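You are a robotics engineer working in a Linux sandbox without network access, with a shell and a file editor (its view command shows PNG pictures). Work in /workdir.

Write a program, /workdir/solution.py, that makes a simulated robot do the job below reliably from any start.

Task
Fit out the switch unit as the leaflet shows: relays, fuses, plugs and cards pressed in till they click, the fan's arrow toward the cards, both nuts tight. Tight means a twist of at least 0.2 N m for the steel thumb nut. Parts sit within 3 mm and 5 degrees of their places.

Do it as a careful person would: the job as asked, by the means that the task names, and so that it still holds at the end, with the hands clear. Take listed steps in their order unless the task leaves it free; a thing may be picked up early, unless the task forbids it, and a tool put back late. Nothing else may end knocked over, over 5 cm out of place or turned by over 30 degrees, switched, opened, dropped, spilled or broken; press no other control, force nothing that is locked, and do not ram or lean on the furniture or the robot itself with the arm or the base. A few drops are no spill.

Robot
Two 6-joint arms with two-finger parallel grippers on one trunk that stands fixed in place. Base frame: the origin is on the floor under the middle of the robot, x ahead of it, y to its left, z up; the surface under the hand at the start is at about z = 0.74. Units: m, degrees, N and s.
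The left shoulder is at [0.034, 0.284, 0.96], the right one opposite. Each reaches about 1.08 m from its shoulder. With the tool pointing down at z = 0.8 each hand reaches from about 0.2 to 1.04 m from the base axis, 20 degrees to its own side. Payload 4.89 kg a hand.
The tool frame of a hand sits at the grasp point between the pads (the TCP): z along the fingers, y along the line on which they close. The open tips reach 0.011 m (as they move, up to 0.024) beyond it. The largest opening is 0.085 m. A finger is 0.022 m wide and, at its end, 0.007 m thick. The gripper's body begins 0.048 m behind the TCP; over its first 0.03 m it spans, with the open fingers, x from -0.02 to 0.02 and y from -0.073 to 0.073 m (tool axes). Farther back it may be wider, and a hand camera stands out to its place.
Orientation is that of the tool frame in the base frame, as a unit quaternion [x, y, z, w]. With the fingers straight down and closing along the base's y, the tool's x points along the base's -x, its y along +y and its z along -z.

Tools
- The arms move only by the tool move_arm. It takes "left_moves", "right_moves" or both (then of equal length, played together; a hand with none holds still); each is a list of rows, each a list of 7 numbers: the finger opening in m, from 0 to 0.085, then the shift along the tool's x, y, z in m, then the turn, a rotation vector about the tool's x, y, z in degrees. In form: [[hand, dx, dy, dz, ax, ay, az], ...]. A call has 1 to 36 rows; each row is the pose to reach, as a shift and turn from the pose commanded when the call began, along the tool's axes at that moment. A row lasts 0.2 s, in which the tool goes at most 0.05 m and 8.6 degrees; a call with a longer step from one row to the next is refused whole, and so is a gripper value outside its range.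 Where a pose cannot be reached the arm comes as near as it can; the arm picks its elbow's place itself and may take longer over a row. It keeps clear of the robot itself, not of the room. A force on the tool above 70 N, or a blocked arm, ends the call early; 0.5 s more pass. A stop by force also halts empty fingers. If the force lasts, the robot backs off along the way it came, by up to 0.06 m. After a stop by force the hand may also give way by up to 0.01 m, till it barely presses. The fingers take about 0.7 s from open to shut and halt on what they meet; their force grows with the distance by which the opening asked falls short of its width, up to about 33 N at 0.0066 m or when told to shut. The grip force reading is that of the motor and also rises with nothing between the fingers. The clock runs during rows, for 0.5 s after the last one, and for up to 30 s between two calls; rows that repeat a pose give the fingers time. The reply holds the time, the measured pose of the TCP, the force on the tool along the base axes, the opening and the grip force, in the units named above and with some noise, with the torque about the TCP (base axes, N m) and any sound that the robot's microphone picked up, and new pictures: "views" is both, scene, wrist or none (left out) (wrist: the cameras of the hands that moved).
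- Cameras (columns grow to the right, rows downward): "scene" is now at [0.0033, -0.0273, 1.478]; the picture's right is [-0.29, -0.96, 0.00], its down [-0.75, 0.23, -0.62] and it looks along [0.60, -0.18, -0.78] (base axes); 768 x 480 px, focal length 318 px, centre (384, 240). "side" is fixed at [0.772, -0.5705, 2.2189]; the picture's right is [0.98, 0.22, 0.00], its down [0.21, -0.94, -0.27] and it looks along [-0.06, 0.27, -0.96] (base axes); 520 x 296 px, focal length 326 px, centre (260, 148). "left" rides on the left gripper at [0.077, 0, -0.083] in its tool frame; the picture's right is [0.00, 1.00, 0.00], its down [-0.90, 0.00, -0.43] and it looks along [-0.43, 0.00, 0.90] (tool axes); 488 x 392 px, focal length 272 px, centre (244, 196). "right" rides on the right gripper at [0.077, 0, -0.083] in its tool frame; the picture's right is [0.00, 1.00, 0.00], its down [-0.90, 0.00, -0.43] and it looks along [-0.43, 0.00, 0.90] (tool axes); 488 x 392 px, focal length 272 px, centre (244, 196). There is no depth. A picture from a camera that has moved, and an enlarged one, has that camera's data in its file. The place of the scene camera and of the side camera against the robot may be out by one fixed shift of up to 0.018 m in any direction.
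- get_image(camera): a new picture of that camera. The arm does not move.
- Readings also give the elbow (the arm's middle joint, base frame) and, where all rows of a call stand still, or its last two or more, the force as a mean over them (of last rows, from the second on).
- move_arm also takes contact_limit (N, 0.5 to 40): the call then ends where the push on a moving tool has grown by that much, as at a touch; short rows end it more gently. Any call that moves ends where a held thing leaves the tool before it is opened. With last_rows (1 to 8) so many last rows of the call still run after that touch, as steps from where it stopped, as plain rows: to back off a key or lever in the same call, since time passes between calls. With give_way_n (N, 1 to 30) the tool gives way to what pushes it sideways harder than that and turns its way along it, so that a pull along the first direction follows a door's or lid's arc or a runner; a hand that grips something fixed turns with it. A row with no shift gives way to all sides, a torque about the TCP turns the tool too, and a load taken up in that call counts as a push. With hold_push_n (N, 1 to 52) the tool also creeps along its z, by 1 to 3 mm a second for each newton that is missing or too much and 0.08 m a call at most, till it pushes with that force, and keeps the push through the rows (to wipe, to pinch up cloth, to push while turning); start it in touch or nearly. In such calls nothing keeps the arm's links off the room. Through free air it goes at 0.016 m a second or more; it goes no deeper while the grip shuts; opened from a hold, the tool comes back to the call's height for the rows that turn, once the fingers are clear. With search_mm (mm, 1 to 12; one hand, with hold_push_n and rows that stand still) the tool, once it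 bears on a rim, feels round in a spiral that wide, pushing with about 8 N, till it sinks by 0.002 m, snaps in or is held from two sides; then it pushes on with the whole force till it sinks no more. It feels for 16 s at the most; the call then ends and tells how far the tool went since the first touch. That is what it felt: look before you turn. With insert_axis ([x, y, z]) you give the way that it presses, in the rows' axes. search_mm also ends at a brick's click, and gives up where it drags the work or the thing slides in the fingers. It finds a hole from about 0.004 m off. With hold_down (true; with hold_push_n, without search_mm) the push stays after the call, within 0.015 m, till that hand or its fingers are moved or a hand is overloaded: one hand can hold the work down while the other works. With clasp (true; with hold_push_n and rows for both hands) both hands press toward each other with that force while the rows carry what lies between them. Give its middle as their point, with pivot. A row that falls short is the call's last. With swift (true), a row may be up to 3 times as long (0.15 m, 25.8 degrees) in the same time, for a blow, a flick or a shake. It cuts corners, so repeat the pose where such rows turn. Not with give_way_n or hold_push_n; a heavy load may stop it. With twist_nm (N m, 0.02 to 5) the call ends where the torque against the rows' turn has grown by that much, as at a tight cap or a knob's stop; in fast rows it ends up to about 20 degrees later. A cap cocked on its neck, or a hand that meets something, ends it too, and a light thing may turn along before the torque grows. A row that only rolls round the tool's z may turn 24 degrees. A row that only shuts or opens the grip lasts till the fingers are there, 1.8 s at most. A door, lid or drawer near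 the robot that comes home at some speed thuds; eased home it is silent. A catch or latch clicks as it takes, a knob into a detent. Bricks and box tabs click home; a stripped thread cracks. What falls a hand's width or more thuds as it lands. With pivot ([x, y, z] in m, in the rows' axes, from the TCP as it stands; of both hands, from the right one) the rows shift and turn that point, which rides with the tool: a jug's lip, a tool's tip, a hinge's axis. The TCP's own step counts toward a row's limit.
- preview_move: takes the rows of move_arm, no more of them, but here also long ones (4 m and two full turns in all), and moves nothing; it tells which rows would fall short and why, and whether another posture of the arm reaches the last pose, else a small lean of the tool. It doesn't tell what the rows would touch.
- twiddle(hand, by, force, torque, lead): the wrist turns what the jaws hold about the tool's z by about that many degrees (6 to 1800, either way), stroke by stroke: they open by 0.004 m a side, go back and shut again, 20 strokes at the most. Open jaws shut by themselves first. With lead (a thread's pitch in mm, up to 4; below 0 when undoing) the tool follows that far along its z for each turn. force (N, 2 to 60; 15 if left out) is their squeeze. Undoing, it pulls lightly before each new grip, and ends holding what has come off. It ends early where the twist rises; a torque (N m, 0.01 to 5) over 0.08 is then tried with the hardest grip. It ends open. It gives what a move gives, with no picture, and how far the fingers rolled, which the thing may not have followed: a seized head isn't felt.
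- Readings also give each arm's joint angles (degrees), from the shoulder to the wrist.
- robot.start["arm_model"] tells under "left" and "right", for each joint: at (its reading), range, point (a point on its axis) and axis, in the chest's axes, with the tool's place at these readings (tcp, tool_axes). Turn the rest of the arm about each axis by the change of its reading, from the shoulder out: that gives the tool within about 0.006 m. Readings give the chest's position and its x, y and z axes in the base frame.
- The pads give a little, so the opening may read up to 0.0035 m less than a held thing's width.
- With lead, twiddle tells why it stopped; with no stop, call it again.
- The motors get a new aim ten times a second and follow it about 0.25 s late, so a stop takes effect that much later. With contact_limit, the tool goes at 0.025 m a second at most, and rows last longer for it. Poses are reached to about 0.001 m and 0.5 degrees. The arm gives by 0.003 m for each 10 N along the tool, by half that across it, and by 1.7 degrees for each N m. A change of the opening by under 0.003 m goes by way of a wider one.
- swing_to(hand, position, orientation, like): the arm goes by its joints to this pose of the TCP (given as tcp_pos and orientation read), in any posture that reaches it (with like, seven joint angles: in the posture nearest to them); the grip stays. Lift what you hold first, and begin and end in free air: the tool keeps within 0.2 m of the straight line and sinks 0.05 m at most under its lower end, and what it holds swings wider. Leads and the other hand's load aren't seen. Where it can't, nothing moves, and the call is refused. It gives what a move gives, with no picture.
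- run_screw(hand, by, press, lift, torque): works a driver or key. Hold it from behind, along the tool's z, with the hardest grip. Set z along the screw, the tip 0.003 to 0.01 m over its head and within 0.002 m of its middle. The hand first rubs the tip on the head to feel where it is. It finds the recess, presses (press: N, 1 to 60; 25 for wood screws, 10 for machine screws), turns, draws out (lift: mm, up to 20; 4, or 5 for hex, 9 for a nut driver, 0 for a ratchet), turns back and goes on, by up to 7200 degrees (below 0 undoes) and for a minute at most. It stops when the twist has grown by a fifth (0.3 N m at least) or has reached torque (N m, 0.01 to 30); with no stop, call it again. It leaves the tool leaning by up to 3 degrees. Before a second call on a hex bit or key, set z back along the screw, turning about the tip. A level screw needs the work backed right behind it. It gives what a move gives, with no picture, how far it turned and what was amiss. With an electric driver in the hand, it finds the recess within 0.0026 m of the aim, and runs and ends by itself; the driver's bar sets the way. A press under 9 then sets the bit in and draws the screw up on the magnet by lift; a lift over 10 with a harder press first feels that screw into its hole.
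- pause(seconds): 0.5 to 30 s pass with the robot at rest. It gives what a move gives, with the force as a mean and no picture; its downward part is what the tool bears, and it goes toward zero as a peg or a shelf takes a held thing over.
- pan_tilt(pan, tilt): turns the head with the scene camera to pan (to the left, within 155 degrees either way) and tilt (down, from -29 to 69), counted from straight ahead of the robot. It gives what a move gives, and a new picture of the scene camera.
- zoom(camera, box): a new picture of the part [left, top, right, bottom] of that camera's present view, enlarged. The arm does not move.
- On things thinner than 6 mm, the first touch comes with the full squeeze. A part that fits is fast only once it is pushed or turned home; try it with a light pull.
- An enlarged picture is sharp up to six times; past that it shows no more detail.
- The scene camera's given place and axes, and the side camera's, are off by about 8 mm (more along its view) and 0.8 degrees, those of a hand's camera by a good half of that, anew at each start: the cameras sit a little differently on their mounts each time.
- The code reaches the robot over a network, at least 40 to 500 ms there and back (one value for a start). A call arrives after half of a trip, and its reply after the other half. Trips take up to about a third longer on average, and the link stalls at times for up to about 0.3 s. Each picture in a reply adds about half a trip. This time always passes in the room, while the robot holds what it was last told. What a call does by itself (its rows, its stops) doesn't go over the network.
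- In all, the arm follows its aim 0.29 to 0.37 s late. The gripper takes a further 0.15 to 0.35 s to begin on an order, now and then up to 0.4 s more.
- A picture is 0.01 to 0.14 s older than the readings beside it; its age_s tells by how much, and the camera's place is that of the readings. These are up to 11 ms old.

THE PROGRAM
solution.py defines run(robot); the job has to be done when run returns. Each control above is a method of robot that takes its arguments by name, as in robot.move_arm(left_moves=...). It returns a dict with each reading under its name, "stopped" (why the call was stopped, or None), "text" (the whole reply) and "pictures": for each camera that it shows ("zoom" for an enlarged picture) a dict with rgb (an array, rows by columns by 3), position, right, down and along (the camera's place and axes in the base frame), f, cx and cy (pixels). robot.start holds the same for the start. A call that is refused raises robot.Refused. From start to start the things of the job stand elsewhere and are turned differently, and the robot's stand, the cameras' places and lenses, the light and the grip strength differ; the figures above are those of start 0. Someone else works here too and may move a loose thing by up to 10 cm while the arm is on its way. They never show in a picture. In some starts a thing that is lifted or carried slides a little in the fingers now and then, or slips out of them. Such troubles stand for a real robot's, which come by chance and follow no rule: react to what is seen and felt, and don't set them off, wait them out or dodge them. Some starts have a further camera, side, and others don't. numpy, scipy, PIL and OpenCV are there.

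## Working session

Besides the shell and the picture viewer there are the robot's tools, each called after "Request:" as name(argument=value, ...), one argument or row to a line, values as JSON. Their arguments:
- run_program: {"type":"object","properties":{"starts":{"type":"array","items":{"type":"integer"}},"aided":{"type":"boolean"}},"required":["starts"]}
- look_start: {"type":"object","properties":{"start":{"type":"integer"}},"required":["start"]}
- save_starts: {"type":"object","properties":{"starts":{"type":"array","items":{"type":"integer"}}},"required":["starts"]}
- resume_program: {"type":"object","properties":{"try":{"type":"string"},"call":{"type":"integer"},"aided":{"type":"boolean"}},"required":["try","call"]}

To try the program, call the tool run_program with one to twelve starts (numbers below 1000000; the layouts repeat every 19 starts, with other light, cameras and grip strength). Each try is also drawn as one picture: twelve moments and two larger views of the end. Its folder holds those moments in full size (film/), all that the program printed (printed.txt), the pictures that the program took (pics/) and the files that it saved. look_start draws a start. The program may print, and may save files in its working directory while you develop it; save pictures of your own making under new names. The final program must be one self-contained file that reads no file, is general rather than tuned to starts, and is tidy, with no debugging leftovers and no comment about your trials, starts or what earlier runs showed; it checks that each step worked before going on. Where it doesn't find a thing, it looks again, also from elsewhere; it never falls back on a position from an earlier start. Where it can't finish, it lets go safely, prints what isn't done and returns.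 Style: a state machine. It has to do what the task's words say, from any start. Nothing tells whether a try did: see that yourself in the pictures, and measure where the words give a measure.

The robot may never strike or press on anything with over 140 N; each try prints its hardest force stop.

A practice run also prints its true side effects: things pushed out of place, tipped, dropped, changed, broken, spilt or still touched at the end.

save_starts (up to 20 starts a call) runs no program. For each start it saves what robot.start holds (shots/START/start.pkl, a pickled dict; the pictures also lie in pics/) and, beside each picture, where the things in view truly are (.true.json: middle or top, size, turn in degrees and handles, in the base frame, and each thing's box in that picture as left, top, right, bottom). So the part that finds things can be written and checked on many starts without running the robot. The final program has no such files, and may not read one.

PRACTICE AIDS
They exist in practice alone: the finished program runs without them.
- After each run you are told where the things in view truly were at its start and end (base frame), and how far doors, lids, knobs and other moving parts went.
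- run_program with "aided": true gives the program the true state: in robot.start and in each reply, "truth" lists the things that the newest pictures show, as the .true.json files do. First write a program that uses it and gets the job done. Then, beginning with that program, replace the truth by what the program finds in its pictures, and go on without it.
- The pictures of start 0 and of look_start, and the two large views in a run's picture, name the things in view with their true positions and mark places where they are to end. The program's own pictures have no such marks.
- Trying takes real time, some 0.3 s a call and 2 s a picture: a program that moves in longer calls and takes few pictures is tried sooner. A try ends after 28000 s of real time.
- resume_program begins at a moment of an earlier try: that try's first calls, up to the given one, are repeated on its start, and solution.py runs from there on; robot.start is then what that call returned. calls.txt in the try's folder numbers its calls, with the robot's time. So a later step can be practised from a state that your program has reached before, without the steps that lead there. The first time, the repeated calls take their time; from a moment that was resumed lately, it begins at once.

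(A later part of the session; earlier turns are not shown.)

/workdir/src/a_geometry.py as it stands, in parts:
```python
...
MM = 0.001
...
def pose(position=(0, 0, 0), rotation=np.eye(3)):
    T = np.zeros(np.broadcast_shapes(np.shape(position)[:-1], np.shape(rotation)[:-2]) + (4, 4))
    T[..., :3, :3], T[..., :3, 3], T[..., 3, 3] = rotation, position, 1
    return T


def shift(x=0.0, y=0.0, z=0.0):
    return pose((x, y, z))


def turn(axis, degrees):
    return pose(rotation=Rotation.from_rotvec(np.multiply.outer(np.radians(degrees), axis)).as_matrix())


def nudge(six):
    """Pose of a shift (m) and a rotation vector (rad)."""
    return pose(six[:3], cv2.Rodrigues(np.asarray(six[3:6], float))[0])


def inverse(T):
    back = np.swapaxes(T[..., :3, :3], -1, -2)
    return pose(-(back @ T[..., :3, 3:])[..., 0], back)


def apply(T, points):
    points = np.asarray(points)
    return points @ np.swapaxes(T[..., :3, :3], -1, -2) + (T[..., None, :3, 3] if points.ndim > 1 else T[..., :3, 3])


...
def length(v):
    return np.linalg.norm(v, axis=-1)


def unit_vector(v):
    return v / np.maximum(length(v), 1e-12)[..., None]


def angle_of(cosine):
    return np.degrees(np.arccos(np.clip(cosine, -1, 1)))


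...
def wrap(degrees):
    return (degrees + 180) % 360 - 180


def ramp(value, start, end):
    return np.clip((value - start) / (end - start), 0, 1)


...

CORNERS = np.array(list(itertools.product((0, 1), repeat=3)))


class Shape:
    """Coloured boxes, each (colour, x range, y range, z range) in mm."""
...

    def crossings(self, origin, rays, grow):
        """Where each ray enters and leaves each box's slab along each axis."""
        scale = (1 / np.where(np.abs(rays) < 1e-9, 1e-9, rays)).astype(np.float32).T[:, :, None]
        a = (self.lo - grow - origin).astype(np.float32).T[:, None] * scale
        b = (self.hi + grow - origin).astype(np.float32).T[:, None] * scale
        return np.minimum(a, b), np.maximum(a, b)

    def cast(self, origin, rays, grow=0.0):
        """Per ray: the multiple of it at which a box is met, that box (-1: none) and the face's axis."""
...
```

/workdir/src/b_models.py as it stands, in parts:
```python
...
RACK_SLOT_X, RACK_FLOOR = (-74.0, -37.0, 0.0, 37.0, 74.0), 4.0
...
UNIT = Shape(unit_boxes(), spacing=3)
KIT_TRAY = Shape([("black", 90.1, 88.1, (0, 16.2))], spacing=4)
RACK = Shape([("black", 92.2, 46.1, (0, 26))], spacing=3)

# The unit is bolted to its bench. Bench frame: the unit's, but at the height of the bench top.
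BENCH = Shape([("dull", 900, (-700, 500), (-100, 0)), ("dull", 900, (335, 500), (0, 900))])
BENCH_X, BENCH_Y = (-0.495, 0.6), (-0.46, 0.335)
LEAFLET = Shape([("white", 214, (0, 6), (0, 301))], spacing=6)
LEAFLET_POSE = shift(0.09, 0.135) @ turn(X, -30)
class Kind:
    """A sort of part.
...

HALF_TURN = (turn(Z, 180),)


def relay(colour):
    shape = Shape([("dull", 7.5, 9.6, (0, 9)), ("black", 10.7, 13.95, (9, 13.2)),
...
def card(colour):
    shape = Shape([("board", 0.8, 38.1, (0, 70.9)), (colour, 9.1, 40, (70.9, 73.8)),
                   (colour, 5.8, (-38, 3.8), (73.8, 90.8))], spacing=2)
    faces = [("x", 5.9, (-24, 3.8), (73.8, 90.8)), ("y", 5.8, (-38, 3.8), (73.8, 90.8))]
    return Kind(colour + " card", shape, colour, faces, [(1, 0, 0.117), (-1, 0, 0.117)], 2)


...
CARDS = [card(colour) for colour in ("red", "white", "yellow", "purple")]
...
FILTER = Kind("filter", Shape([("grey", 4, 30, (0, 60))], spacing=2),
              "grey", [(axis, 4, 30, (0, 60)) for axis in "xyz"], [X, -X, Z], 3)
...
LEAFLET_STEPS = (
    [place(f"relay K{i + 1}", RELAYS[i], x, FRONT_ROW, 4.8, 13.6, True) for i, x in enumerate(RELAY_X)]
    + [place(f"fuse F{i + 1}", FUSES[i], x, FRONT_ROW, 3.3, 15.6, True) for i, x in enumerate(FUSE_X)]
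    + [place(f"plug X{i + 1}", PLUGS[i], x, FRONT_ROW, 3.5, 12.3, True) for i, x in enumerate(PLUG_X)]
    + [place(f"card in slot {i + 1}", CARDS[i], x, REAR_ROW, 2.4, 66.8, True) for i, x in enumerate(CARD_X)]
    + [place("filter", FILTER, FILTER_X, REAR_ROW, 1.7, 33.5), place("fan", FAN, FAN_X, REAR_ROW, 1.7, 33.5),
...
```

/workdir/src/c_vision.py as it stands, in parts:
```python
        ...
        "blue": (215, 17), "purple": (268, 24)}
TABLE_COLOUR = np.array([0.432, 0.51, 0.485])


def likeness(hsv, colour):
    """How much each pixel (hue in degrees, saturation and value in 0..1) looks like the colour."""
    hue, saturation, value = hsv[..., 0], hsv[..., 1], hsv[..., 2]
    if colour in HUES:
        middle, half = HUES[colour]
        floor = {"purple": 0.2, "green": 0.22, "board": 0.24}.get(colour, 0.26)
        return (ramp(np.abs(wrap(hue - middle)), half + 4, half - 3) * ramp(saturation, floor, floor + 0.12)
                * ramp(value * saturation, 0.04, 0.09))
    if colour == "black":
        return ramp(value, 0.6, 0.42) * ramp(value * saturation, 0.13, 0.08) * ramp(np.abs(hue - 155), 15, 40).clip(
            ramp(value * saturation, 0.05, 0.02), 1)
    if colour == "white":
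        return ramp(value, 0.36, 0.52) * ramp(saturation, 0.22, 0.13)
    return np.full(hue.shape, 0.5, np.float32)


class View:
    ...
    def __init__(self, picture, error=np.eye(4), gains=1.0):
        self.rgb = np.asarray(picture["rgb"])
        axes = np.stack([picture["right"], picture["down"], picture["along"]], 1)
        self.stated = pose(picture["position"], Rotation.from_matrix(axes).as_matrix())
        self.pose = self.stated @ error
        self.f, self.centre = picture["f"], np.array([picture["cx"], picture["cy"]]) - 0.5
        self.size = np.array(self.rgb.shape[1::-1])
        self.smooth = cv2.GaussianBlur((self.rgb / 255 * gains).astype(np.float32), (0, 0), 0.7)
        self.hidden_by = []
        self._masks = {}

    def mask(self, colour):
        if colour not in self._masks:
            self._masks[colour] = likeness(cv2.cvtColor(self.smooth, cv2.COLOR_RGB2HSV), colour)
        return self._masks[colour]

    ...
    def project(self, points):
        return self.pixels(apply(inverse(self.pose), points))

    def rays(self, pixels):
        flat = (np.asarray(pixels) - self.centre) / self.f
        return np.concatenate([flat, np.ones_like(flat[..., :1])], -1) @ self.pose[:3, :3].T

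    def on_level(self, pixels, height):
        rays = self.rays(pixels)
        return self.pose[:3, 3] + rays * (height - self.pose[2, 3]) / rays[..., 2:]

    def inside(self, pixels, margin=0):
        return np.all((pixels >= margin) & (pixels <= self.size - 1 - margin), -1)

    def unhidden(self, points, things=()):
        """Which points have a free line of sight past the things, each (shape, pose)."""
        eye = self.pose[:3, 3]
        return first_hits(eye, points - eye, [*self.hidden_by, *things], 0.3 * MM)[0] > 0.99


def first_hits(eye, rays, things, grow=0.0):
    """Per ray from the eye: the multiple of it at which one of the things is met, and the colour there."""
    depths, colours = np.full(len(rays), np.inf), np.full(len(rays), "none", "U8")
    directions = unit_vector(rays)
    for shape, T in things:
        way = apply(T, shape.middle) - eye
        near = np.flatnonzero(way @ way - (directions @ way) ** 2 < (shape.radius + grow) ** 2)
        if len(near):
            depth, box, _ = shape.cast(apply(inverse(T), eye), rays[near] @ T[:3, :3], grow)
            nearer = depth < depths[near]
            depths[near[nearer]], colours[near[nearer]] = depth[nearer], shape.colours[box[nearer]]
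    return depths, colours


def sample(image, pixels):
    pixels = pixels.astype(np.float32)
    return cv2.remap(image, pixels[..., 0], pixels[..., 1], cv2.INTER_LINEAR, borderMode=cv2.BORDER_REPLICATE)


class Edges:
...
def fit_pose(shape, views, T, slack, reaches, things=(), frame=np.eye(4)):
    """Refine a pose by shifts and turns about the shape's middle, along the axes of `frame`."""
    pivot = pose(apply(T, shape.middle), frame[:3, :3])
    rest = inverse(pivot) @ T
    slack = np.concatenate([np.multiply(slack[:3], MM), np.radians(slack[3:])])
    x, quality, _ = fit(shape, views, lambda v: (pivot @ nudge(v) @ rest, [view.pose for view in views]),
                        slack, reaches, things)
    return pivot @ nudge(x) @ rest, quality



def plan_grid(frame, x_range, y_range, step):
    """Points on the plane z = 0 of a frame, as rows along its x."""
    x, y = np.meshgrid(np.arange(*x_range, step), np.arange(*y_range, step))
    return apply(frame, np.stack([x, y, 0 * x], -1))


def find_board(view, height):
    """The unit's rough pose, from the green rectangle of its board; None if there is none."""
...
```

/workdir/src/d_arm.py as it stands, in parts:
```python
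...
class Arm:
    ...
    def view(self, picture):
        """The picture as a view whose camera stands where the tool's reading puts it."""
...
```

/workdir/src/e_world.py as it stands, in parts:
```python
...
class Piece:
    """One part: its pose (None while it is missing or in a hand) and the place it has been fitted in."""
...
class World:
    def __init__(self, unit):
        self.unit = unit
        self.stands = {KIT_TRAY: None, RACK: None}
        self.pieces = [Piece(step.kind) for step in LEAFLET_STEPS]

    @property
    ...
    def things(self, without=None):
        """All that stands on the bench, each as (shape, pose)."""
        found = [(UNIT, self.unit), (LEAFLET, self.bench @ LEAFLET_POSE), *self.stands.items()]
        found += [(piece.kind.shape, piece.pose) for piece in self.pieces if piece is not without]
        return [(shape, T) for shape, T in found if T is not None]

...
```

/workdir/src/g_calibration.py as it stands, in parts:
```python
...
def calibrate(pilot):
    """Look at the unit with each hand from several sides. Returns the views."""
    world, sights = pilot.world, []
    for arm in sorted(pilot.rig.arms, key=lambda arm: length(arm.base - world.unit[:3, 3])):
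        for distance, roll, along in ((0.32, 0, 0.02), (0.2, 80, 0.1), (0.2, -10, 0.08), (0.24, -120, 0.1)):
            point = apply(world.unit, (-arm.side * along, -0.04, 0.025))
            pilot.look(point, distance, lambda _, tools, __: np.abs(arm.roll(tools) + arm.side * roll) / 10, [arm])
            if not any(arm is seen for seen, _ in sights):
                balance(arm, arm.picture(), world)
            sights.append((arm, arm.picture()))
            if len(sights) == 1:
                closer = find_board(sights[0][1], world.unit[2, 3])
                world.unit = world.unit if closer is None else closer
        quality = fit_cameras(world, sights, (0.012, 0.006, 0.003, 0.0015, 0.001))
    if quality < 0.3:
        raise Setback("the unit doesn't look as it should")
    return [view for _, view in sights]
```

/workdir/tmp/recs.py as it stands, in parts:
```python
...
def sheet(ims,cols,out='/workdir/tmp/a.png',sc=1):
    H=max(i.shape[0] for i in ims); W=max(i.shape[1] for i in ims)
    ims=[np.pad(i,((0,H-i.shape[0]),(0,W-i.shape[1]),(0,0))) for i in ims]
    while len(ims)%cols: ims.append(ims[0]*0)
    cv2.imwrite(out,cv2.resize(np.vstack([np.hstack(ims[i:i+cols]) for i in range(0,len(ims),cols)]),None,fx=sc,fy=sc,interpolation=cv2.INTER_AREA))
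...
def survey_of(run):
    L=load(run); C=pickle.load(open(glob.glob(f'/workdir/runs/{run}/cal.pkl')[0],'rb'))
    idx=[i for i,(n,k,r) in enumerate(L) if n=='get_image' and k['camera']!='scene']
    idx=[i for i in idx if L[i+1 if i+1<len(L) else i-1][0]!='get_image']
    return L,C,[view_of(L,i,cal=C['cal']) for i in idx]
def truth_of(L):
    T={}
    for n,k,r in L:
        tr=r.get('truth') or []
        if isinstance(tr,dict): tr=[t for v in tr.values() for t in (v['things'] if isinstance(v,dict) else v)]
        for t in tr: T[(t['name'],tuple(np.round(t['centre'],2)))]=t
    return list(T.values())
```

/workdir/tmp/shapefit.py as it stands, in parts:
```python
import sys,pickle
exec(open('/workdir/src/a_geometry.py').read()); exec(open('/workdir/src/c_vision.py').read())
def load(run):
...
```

View /workdir/tmp/a.png

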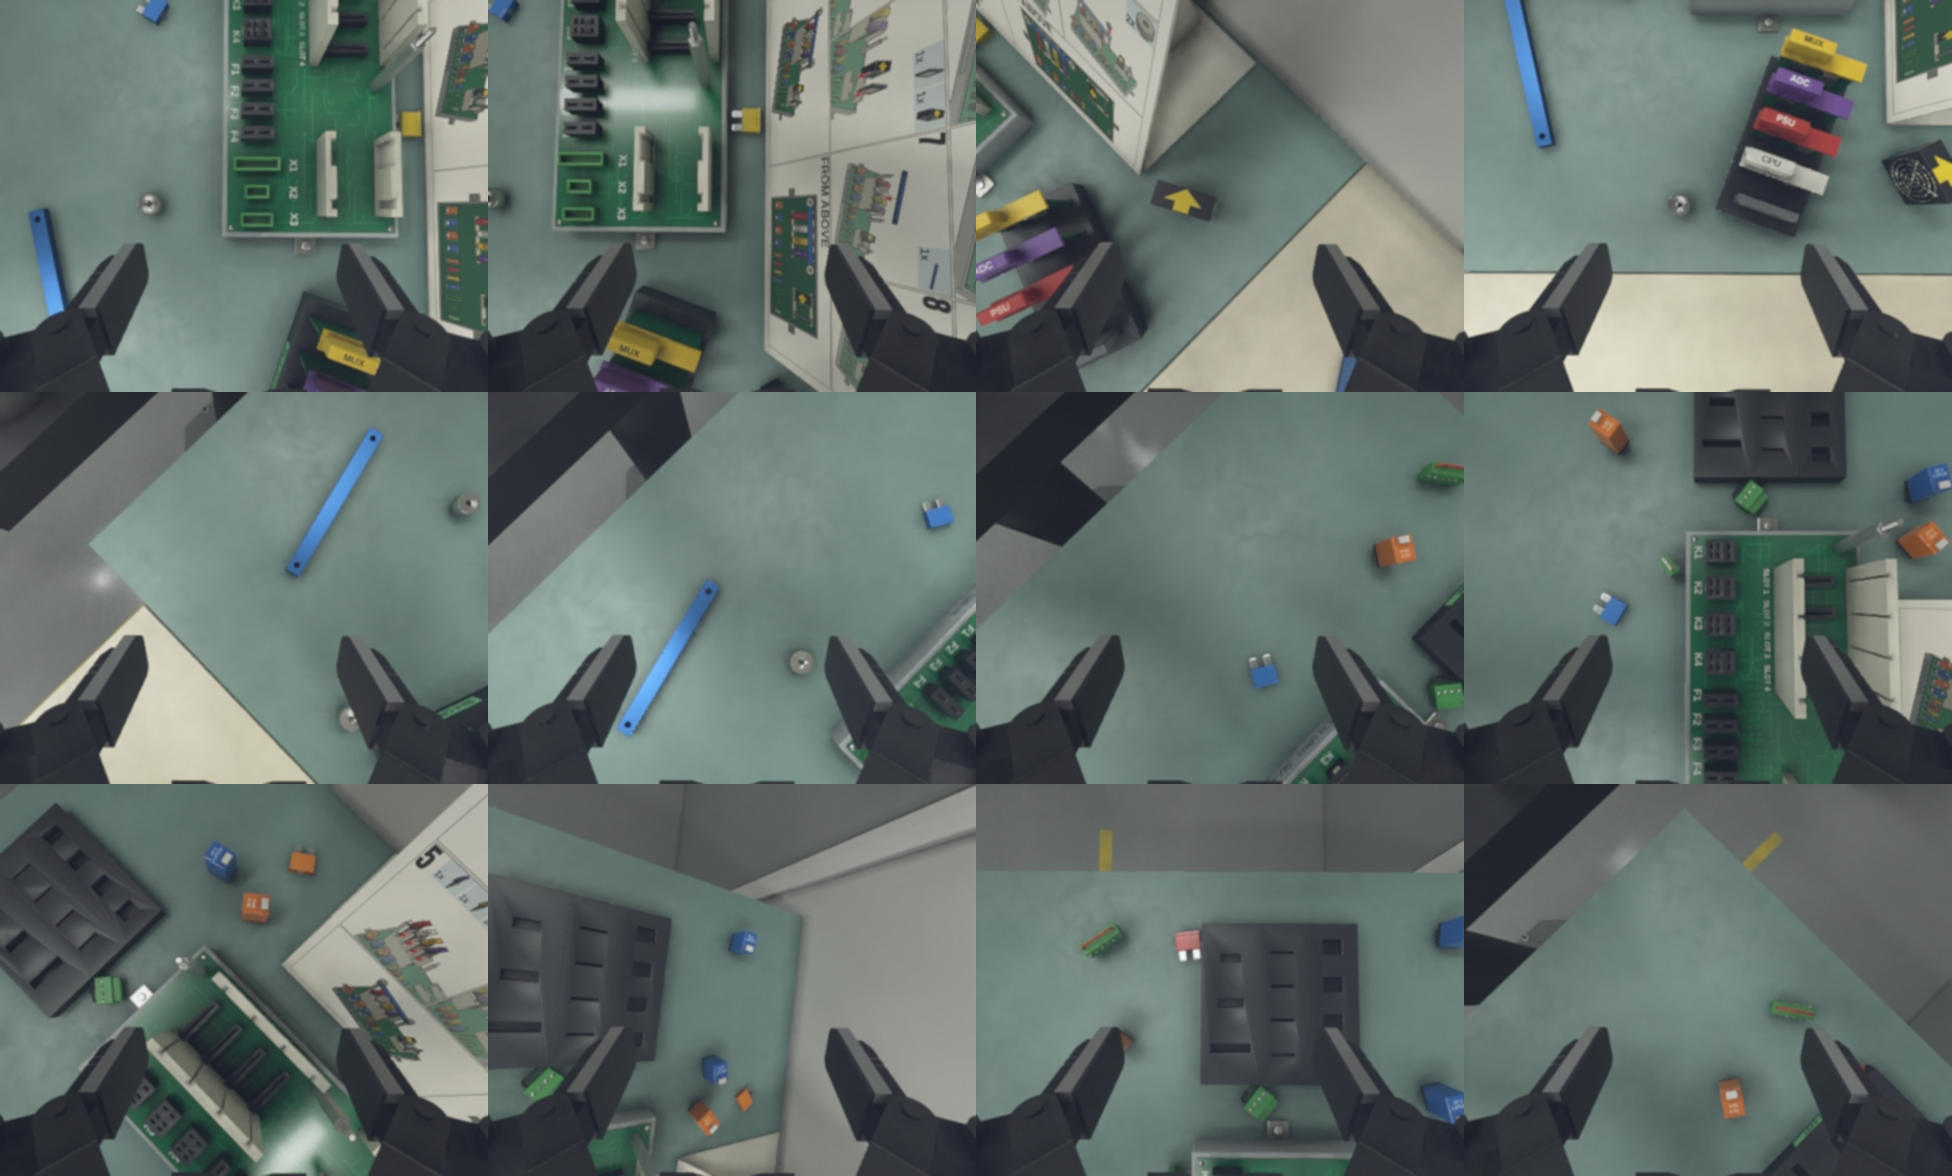

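```bash
cd /workdir; python3 - <<'E'
import re
p='src/a_geometry.py'; s=open(p).read()
s=s.replace('''    def crossings(self, origin, rays, grow):
        """Where each ray enters and leaves each box's slab along each axis."""''','''    def patches(self):
        """Small patches that tile all boxes: rows of middle, outward normal times area, and box."""
        for box, (lo, hi) in enumerate(zip(self.lo, self.hi)):
            counts = np.clip(np.ceil((hi - lo) / self.radius * 6), 1, 14).astype(int)
            ticks = [a + (np.arange(n) + 0.5) / n * (b - a) for a, b, n in zip(lo, hi, counts)]
            for axis, (end, sign) in itertools.product(range(3), ((lo, -1), (hi, 1))):
                area = np.delete((hi - lo) / counts, axis).prod()
                for point in itertools.product(*ticks[:axis], [end[axis]], *ticks[axis + 1:]):
                    yield (*point, *np.eye(3)[axis] * sign * area, box)

    @functools.cached_property
    def skin(self):
        """The patches with a colour: middles, normals times area (mm²), colours, and which show from each side."""
        rows = np.array(list(self.patches()))
        points, normals, colours = rows[:, :3], rows[:, 3:6] / MM ** 2, self.colours[rows[:, 6].astype(int)]
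        outside = points + unit_vector(normals) * 0.05 * MM
        shows = np.array([self.cast(eye, outside - eye)[0] > 1 for eye in self.middle + SIDES])
        keep = shows.any(0) & (colours != "dull")
        shows |= SIDES @ normals.T < 0
        return points[keep], normals[keep], colours[keep], shows[:, keep]

    def crossings(self, origin, rays, grow):
        """Where each ray enters and leaves each box's slab along each axis."""''')
s=s.replace('''CORNERS = np.array(list(itertools.product((0, 1), repeat=3)))
''','''CORNERS = np.array(list(itertools.product((0, 1), repeat=3)))
SIDES = unit_vector(np.array([v for v in itertools.product(range(-3, 4), repeat=3) if max(np.abs(v)) == 3], float))
''')
s=s.replace('''    def crossings(self, origin, rays, grow):
        enter, leave = super()''','''    def patches(self):
        for box, (lo, hi) in enumerate(zip(self.lo, self.hi)):
            r, tall, arc = hi[0], hi[2] - lo[2], 2 * np.pi / 18
            for out in turn(Z, np.arange(0, 360, 20.0))[:, :3, 0]:
                for share in (1 / 6, 1 / 2, 5 / 6):
                    yield (*out * r + Z * (lo[2] + share * tall), *out * r * arc * tall / 3, box)
                    for end, sign in ((lo, -1), (hi, 1)):
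                        yield (*out * r * share + Z * end[2], *Z * sign * r * share * arc * r / 3, box)

    def crossings(self, origin, rays, grow):
        enter, leave = super()''')
open(p,'w').write(s)

p='src/b_models.py'; s=open(p).read()
s=s.replace('"metal"','"grey"').replace('LEAFLET = Shape([("white", 214','LEAFLET = Shape([("print", 214')
s=s.replace('return Kind(colour + " card", shape, colour, faces,','return Kind(colour + " card", shape, "board", faces,')
s=s.replace('''KIT_TRAY = Shape([("black", 90.1, 88.1, (0, 16.2))], spacing=4)
RACK = Shape([("black", 92.2, 46.1, (0, 26))], spacing=3)
''','')
s=s.replace('''HALF_TURN = (turn(Z, 180),)
''','''HALF_TURN = (turn(Z, 180),)
KIT_TRAY = Kind("kit tray", Shape([("black", 90.1, 88.1, (0, 16.2))], spacing=4), "black", [], [Z], 0, HALF_TURN)
RACK = Kind("card rack", Shape([("black", 92.2, 46.1, (0, 26))], spacing=3), "black", [], [Z], 0, HALF_TURN)
''')
s=s.replace('BENCH_X, BENCH_Y = (-0.495, 0.6), (-0.46, 0.335)','BENCH_X, BENCH_Y = (-0.495, 0.68), (-0.46, 0.335)')
open(p,'w').write(s)

p='src/c_vision.py'; s=open(p).read()
s=s.replace('''    if colour == "white":
        return ramp(value, 0.36, 0.52) * ramp(saturation, 0.22, 0.13)
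''','''    neutral = ramp(saturation * np.cos(np.radians(hue - 161)), 0.115, 0.06) * ramp(saturation, 0.22, 0.13)
    if colour == "white":
        return ramp(value, 0.36, 0.52) * neutral
    if colour == "grey":
        return ramp(value, 0.14, 0.24) * neutral
''')
s=s.replace('''        self._masks = {}
''','''        self._masks, self._layers = {}, {}
''')
s=s.replace('''        return first_hits(eye, points - eye, [*self.hidden_by, *things], 0.3 * MM)[0] > 0.99

''','''        return first_hits(eye, points - eye, [*self.hidden_by, *things], 0.3 * MM)[0] > 0.99

    @functools.cached_property
    def coarse(self):
        """The middles of the picture's cells of STRIDE x STRIDE pixels."""
        return np.stack(np.meshgrid(*(np.arange(STRIDE // 2, n, STRIDE) for n in self.size)), -1)

    def render(self, things):
        """The depth and the colour that the things give each cell."""
        depths, colours = np.full(self.coarse.shape[:2], 9.0, np.float32), np.full(self.coarse.shape[:2], "none", "U8")
        for shape, T in [*self.hidden_by, *things]:
            key = shape, T.tobytes(), self.pose.tobytes()
            if key not in self._layers:
                depth, colour = first_hits(self.pose[:3, 3], self.rays(self.coarse).reshape(-1, 3), [(shape, T)])
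                cells = np.flatnonzero(np.isfinite(depth))
                self._layers[key] = cells, depth[cells], colour[cells]
            cells, depth, colour = self._layers[key]
            nearer = depth < depths.flat[cells]
            depths.flat[cells[nearer]], colours.flat[cells[nearer]] = depth[nearer], colour[nearer]
        return depths, colours

''')
s=s.replace('''TABLE_COLOUR = np.array([0.432, 0.51, 0.485])
''','''TABLE_COLOUR = np.array([0.432, 0.51, 0.485])
STRIDE = 3
''')
s=s.replace('''    return pivot @ nudge(x) @ rest, quality



def''','''    return pivot @ nudge(x) @ rest, quality


def''')
open(p,'w').write(s)

p='src/e_world.py'; s=open(p).read()
s=s.replace('''        self.stands = {KIT_TRAY: None, RACK: None}
        self.pieces = [Piece(step.kind) for step in LEAFLET_STEPS]
''','''        self.tray, self.rack = Piece(KIT_TRAY), Piece(RACK)
        self.parts = [Piece(step.kind) for step in LEAFLET_STEPS]
        self.pieces = [self.tray, self.rack, *self.parts]
''')
s=s.replace(''', *self.stands.items()]''',']')
open(p,'w').write(s)

p='src/g_calibration.py'; s=open(p).read()
s=s.replace('''                closer = find_board(sights[0][1], world.unit[2, 3])
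                world.unit = world.unit if closer is None else closer
''','''                guesses = [world.unit @ shift(x * MM, y * MM) for x in range(-36, 37, 12) for y in (-20, 0, 20)]
                fits = [fit_pose(UNIT, [sights[0][1]], T, (10, 10, 0.01, 0.01, 0.01, 2), (0.012, 0.005)) for T in guesses]
                world.unit = max(fits, key=lambda result: result[1])[0]
''')
open(p,'w').write(s)
E
cat > src/h_finder.py <<'E'


# ---------------------------------------------------------------- finding the parts

LOOKALIKES = {"green": ("board",), "board": ("green",), "black": ("dull", "grey", "board"),
              "grey": ("dull", "black", "white", "board", "green"), "white": ("dull", "grey")}
SEARCH_ORDER = ("black", "green", "blue", "orange", "board", "red", "yellow", "grey")
HEIGHTS = (0.008, 0.022, 0.038, 0.06)
CELL = 0.004
RANDOM = np.random.default_rng(0)
ANY_WAY_UP = pose(rotation=Rotation.random(1200, RANDOM).as_matrix())

# How well a kind at a pose explains the pictures: the area (mm²) that speaks for it, and its share of all that speaks.
Match = collections.namedtuple("Match", "kind pose area purity")


class Sight:
    """A view beside what the known things should show in it."""

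    def __init__(self, view, world, without=None):
        self.view = view
        depths, self.colours = view.render(world.things(without))
        self.depths = cv2.erode(depths, np.ones((2, 2)))
        x, y, _ = apply(inverse(world.bench), view.on_level(view.coarse, world.level)).transpose(2, 0, 1)
        off_bench = (x < BENCH_X[0]) | (x > BENCH_X[1]) | (y < BENCH_Y[0]) | (y > BENCH_Y[1])
        self.colours[off_bench & (self.colours == "none")] = "print"
        self._evidence = {}

    def evidence(self, colour):
        """Per pixel, from -1 to 1: against the colour, or for it where nothing known accounts for it."""
        if colour not in self._evidence:
            known = np.isin(self.colours, (colour, "print", "hand", *LOOKALIKES.get(colour, ()))).astype(np.float32)
            known = cv2.resize(cv2.dilate(known, np.ones((3, 3))), tuple(self.view.size.tolist()))
            self._evidence[colour] = np.minimum(2 * self.view.mask(colour) - 1, 1 - known).astype(np.float32)
        return self._evidence[colour]

    def read(self, local, colour):
        """The evidence at rows of points given in the camera's frame; none for hidden ones."""
        pixels = self.view.pixels(local)
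        seen = self.view.inside(pixels) & (local[..., 2] < sample(self.depths, (pixels - 1) / STRIDE) + 2 * MM)
        return sample(self.evidence(colour), pixels) * seen

    def weigh(self, shape, poses):
        """Per pose: the shape's area (mm²) that the evidence is for less that it is against, and both added."""
        points, normals, colours, shows = shape.skin
        relative = inverse(self.view.pose) @ poses
        eyes = unit_vector(inverse(relative)[:, :3, 3] - shape.middle)
        areas = (eyes @ normals.T).clip(0) * shows[(eyes @ SIDES.T).argmax(1)]
        local = apply(relative.astype(np.float32), points.astype(np.float32))
        votes = np.hstack([self.read(local[:, colours == c], c) * areas[:, colours == c] for c in np.unique(colours)])
        return np.array([votes.sum(1), np.abs(votes).sum(1)])


def best_views(views, point, things, count=5):
    """The views that show the point in most detail."""
    views = [view for view in views if view.inside(view.project(point), 4) and view.unhidden(point[None], things)[0]]
    return sorted(views, key=lambda view: length(view.pose[:3, 3] - point) / view.f)[:count]


def spots(sights, colour, world):
    """Middles of the patches of a colour that nothing known accounts for, the largest first."""
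    grids = np.array([plan_grid(world.bench @ shift(z=h), BENCH_X, BENCH_Y, CELL) for h in HEIGHTS], np.float32)
    net, total = np.zeros((2, *grids.shape[:3]))
    for sight in sights:
        votes = sight.read(apply(inverse(sight.view.pose).astype(np.float32), np.vstack(grids)), colour)
        net, total = net + votes.reshape(net.shape), total + np.abs(votes).reshape(net.shape)
    strength = np.where(net > 0.3 * (total + 0.5), net, 0)
    solid = cv2.morphologyEx(strength.any(0).astype(np.uint8), cv2.MORPH_OPEN, np.ones((2, 2)), anchor=(0, 0))
    count, labels, stats, _ = cv2.connectedComponentsWithStats(solid)
    found = []
    for label in np.argsort(-stats[1:, cv2.CC_STAT_AREA]) + 1:
        if stats[label, cv2.CC_STAT_AREA] >= 8:
            weights = strength[:, labels == label] + 1e-9
            found.append(np.average(grids[:, labels == label].reshape(-1, 3), 0, weights.ravel()))
    return found


def climb(kind, sights, poses, spread, freedom, floor, keep=6, rounds=7):
    """The best match near the poses; `freedom` scales the shifts and turns tried along the base's axes."""
    shape = kind.shape

    def weigh(candidates):
        return sum(sight.weigh(shape, candidates) for sight in sights)

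    poses = poses[np.argsort(-weigh(poses)[0])[:keep]]
    for scale in spread * 0.72 ** np.arange(rounds):
        steps = RANDOM.normal(size=(len(poses), int(8 * sum(freedom)), 6)) * freedom * scale
        steps[:, 0] = 0
        turns = Rotation.from_rotvec(steps[..., 3:].reshape(-1, 3) * 1.2 / shape.radius).as_matrix()
        middles = apply(poses, shape.middle)[:, None]
        trials = pose(middles + steps[..., :3], turns.reshape(steps.shape[:2] + (3, 3))) @ pose(-middles) @ poses[:, None]
        trials[..., 2, 3] += (floor - apply(trials, shape.points)[..., 2].min(-1)).clip(0)
        areas = weigh(trials.reshape(-1, 4, 4))[0].reshape(steps.shape[:2])
        poses = trials[np.arange(len(poses)), areas.argmax(1)]
    net, total = weigh(poses)
    best = net.argmax()
    return Match(kind, poses[best], net[best], net[best] / (total[best] + 30))


FLAT, FREE = np.array([1, 1, 0, 0, 0, 1]), np.ones(6)


def lying_match(kind, sights, point, level):
    """The best match of a kind that rests on the bench and is seen at the point."""
    eye = sights[0].view.pose[:3, 3]
    poses = (turn(Z, np.arange(0, 360, 15.0))[:, None] @ kind.rests).reshape(-1, 4, 4)
    own = kind.shape.colours[:-1] == kind.colour
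    middles = apply(poses, kind.shape.corners[own].mean((0, 1))) + Z * level
    seen = eye + (point - eye) * ((middles[:, 2] - eye[2]) / (point[2] - eye[2]))[:, None]
    poses = np.concatenate([pose((at - middles) * (1, 1, 0) + Z * level) @ poses for at in (seen, point)])
    return climb(kind, sights, poses, kind.shape.radius / 6, FLAT, level - MM, keep=8)


def leaning_match(kind, sights, point, level):
    """The best match of a kind that is at the point, any way up."""
    poses = pose(point) @ ANY_WAY_UP @ pose(-kind.shape.middle)
    return climb(kind, sights, poses, kind.shape.radius / 7, FREE, level, keep=10, rounds=8)


def is_flat(T, kind, level):
    """Does the part rest on the bench in one of its usual ways?"""
    return abs(apply(T, kind.shape.points)[:, 2].min() - level) < MM and (kind.rests[:, 2, :3] @ T[2, :3]).max() > 0.9998


def sharpen(match, views, things, level, reaches=(0.003, 0.0015)):
    """The match's pose, refined on its edges, and the share of them that the views show."""
    slack = (3, 3, 0.01, 0.01, 0.01, 6) if is_flat(match.pose, match.kind, level) else (3, 3, 3, 6, 6, 6)
    return fit_pose(match.kind.shape, views, match.pose, slack, reaches, things)


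class Finder:
    """Gives poses to the world's missing pieces from pictures."""

    def __init__(self, world):
        self.world = world

    def missing(self, kind):
        return [piece for piece in self.world.pieces if piece.kind is kind and piece.pose is None]

    def identify(self, colour, point, views):
        """The kind and pose that best explain a patch of colour; None if nothing does."""
        world = self.world
        views = best_views(views, point, world.things())
        if not views:
            return None
        sights = [Sight(view, world) for view in views]
        kinds = list(dict.fromkeys(piece.kind for piece in world.pieces if piece.kind.colour == colour))
        matches = sorted((lying_match(kind, sights, point, world.level) for kind in kinds), key=lambda m: -m.area)
        best = matches[0]
        ways = unit_vector(np.array([view.pose[:3, 3] - point for view in views]))
        if angle_of((ways @ ways.T).min()) > 15 and best.purity < 0.9:
            for match in matches[:3]:
                if match.kind.faces:
                    leaning = leaning_match(match.kind, sights, point, world.level)
                    if leaning.area > max(best.area, 1.1 * matches[0].area):
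                        best = leaning
        T, quality = sharpen(best, views, world.things(), world.level)
        log(colour, point, best, quality, matches, len(views))
        return best._replace(pose=T) if best.purity > 0.5 and quality > 0.3 else None

    def read_rack(self, views):
        """Look for the missing cards and the filter in the slots of the rack."""
        world = self.world
        slots = [world.rack.pose @ shift(x * MM, 0, RACK_FLOOR * MM) for x in RACK_SLOT_X]
        for kind in (*CARDS, FILTER):
            taken = [piece.pose[:3, 3] for piece in world.parts if piece.pose is not None] + [np.zeros(3)]
            free = np.array([T @ flip for T in slots for flip in (np.eye(4), *HALF_TURN)
                             if length(taken - T[:3, 3]).min() > 0.015])
            seen = best_views(views, apply(world.rack.pose, Z * 0.1), world.things())
            if not (self.missing(kind) and len(free) and seen):
                continue
            match = climb(kind, [Sight(view, world) for view in seen], free, 2 * MM, FLAT, world.level, keep=3, rounds=4)
            T, quality = fit_pose(kind.shape, seen, match.pose, (2, 2, 0.01, 0.5, 1, 3), (0.003, 0.0015), world.things())
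            log('rack', T[:3, 3], match, quality, [], len(seen))
            if quality > 0.25 and (kind is FILTER or match.purity > 0.5):
                self.missing(kind)[0].pose = T

    def discover(self, views):
        world = self.world
        for colour in SEARCH_ORDER:
            tried = [np.zeros(3)]
            while len(tried) < 14 and any(p.pose is None and p.kind.colour == colour for p in world.pieces):
                fresh = [point for point in spots([Sight(view, world) for view in views], colour, world)
                         if length(tried - point).min() > 0.008]
                if not fresh:
                    break
                tried.append(fresh[0])
                match = self.identify(colour, fresh[0], views)
                if match and self.missing(match.kind):
                    self.missing(match.kind)[0].pose = match.pose
            if colour == "black" and world.rack.pose is not None:
                self.read_rack(views)
E
cat > tmp/t2.py <<'E'
import time,sys
exec(open('/workdir/tmp/recs.py').read())
def log(colour,point,best,q,matches,n):
    print(f"  {colour} {(apply(inverse(W.bench),point)*1000).round()} n{n} -> {best.kind.name} a{best.area:.0f} p{best.purity:.2f} q{q:.2f} flat={is_flat(best.pose,best.kind,W.level)} |",[(m.kind.name,int(m.area)) for m in matches],f'{time.time()-t0:.1f}')
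def outline(im,view,shape,T,col):
    for c in shape.corners:
        if apply(inverse(view.pose)@T,c)[:,2].min()<0.02: continue
        u=view.project(apply(T,c))
        for i in range(8):
            for b in (1,2,4):
                if not i&b: cv2.line(im,tuple((u[i]*16).astype(int)),tuple((u[i|b]*16).astype(int)),col,1,cv2.LINE_AA,4)
for s in sys.argv[1:]:
    L,C,V=survey_of('011_start'+s); W=World(C['unit']); t0=time.time()
    Finder(W).discover(V)
    print(s,'missing',[p.kind.name for p in W.pieces if p.pose is None],time.time()-t0)
    for t in truth_of(L):
        c=np.array(t['centre']); P=min((p for p in W.parts if p.pose is not None),key=lambda p:length(apply(p.pose,p.kind.shape.middle)-c))
        e=(apply(P.pose,P.kind.shape.middle)-c)*1000; tilt=angle_of(P.pose[2,2]); yaw=np.degrees(np.arctan2(P.pose[1,0],P.pose[0,0]))
        bad=length(e)>2.5 or abs(tilt-t['tilt'])>5 or (t['tilt']<5 and abs(wrap((yaw-t['yaw'])*len(P.kind.twins[:2])))>8) or P.kind.name.split()[0] not in t['name'].split()
        if bad: print('  BAD',t['name'],P.kind.name,e.round(1),round(tilt),t['tilt'],round(yaw),t['yaw'])
    pickle.dump([(p.kind.name,p.pose) for p in W.pieces],open(f'/workdir/tmp/found{s}.pkl','wb'))
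ims=[]
for v in V[-12:]:
    im=v.rgb[:,:,::-1].copy()
    for p in W.pieces:
        if p.pose is not None: outline(im,v,p.kind.shape,p.pose,(255,0,255))
    ims.append(im)
sheet(ims,4)
E
python3 tmp/t2.py 13
```

```text
  black [-312.   -6.   28.] n5 -> kit tray a114406 p1.00 q0.73 flat=True | [('kit tray', 114406), ('card rack', 68467), ('fan', 19438)] 2.4
  black [ 563. -396.   29.] n1 -> kit tray a3626 p0.99 q0.10 flat=True | [('kit tray', 3625), ('card rack', 3049), ('fan', 1900)] 2.8
  black [317.   4.  23.] n4 -> card rack a9050 p0.21 q0.45 flat=True | [('card rack', 9049), ('fan', 2866), ('kit tray', -15977)] 3.8
  black [260. 269.  29.] n1 -> kit tray a3017 p0.68 q0.17 flat=True | [('kit tray', 3016), ('card rack', 2396), ('fan', 2081)] 4.1
  black [380. 160.  29.] n2 -> fan a3833 p0.91 q0.57 flat=True | [('fan', 3832), ('card rack', -4349), ('kit tray', -6314)] 4.5
  black [-99.  -4.  60.] n5 -> fan a928 p0.81 q0.52 flat=False | [('kit tray', 118), ('card rack', 108), ('fan', 0)] 5.7
  black [485. -20.  38.] n1 -> card rack a562 p0.05 q0.14 flat=True | [('card rack', 562), ('fan', -750), ('kit tray', -3501)] 6.0
  black [315. 309.  30.] n1 -> kit tray a2387 p0.66 q0.18 flat=True | [('kit tray', 2387), ('card rack', 2380), ('fan', 263)] 6.4
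  black [143.  96.  14.] n2 -> card rack a75 p0.65 q0.24 flat=True | [('card rack', 75), ('fan', -368), ('kit tray', -551)] 7.0
  black [317. 231.   8.] n1 -> card rack a2879 p0.60 q0.14 flat=True | [('card rack', 2879), ('kit tray', 2465), ('fan', 746)] 7.4
  black [ 414. -109.   35.] n1 -> card rack a-568 p-0.03 q0.19 flat=True | [('card rack', -567), ('fan', -708), ('kit tray', -5594)] 7.7
  black [-90.  66.  60.] n5 -> fan a1330 p0.71 q0.23 flat=False | [('kit tray', 133), ('card rack', 80), ('fan', 29)] 8.9
  black [-30.  -4.  60.] n5 -> kit tray a727 p0.96 q0.19 flat=True | [('kit tray', 726), ('card rack', 407), ('fan', 0)] 9.6
  green [-220.  -21.   17.] n5 -> medium plug a2865 p0.68 q0.51 flat=True | [('medium plug', 2864), ('short plug', 2402), ('long plug', 1142)] 11.9
  green [-405. -180.   36.] n1 -> medium plug a21 p0.04 q0.24 flat=True | [('medium plug', 20), ('short plug', 11), ('long plug', -157)] 12.3
  green [-394. -216.   12.] n3 -> long plug a446 p0.23 q0.41 flat=False | [('medium plug', 202), ('long plug', 166), ('short plug', 59)] 13.7
  blue [ 234. -291.   13.] n5 -> bar a13404 p1.00 q0.79 flat=True | [('bar', 13404), ('blue fuse', 2031), ('blue relay', 1184)] 14.7
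  blue [-414.  187.   29.] n2 -> blue relay a1550 p0.87 q0.59 flat=True | [('blue relay', 1549), ('blue fuse', 1167), ('bar', -558)] 15.1
  blue [-234.  169.   25.] n4 -> blue relay a4062 p0.94 q0.65 flat=True | [('blue relay', 4061), ('blue fuse', 1338), ('bar', -1103)] 15.6
  blue [ -90. -179.   12.] n5 -> blue fuse a3631 p0.96 q0.78 flat=True | [('blue fuse', 3630), ('blue relay', 768), ('bar', -2292)] 16.2
  orange [-169.  159.   29.] n5 -> orange relay a4339 p0.95 q0.70 flat=True | [('orange relay', 4338), ('orange fuse', 1631)] 16.8
  orange [-291. -181.   25.] n4 -> orange relay a3512 p0.92 q0.69 flat=True | [('orange relay', 3512), ('orange fuse', 1292)] 17.3
  orange [-174.  240.   12.] n4 -> orange fuse a2167 p0.85 q0.69 flat=True | [('orange fuse', 2166), ('orange relay', 149)] 18.4
  red [-401. -105.   14.] n2 -> red fuse a394 p0.55 q0.52 flat=False | [('red fuse', 253)] 19.3
  yellow [ 48. 118.  13.] n5 -> yellow fuse a1679 p0.87 q0.70 flat=True | [('yellow fuse', 1678)] 20.1
  grey [ 531. -255.   30.] n1 -> filter a3397 p0.95 q0.15 flat=True | [('filter', 3396), ('nut', 525)] 20.5
  grey [284. 248.  29.] n1 -> filter a3549 p0.99 q0.31 flat=True | [('filter', 3548), ('nut', 530)] 21.1
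  grey [265. 287.  30.] n1 -> filter a3097 p0.99 q0.24 flat=True | [('filter', 3096), ('nut', 530)] 21.4
  grey [309. 178.  27.] n2 -> filter a2092 p0.99 q0.46 flat=True | [('filter', 2092), ('nut', 929)] 21.7
  grey [414. -20.  50.] n1 -> filter a604 p0.95 q0.73 flat=True | [('filter', 603), ('nut', 138)] 22.0
  grey [ 143. -180.   17.] n5 -> nut a2147 p0.88 q0.63 flat=True | [('nut', 2147), ('filter', -91)] 23.2
  grey [ 413. -105.   30.] n1 -> nut a454 p0.94 q0.52 flat=True | [('nut', 454), ('filter', -65)] 23.5
13 missing ['card rack', 'long plug', 'short plug', 'red card', 'white card', 'yellow card', 'purple card'] 23.53884482383728
  BAD grey air filter nut [-90.7   3.5 -25.5] 0 0 -139 -110.0
  BAD red blade fuse red fuse [ 1.2 -0.6 10.5] 142 88 -75 -83.0
  BAD long link plug red fuse [95.2 -4.6 -3.5] 142 0 -75 125.0
  BAD short link plug blue fuse [-71.9 -47.5 -13.8] 88 0 150 37.0
  BAD red plug-in card nut [-115.7  -65.5  -40.5] 0 1 -139 -110.0
  BAD white plug-in card nut [-103.7  -30.5  -40.5] 0 1 -139 -110.0
```

```bash
cd /workdir; cat > tmp/t3.py <<'E'
exec(open('/workdir/tmp/recs.py').read())
L,C,V=survey_of('011_start'+sys.argv[1]); W=World(C['unit'])
ims=[]
for i in map(int,sys.argv[2].split(',')):
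    v=V[-12:][i]; S=Sight(v,W); ims.append((np.clip(v.smooth*1.3,0,1)*255).astype(np.uint8)[:,:,::-1])
    for c in sys.argv[3].split(','):
        ims.append(np.repeat(((S.evidence(c)+1)*127).astype(np.uint8)[...,None],3,2))
sheet(ims,1+len(sys.argv[3].split(',')))
E
python3 tmp/t3.py 13 2,3,7,10 black,green,grey
```

```text
(no output)
```

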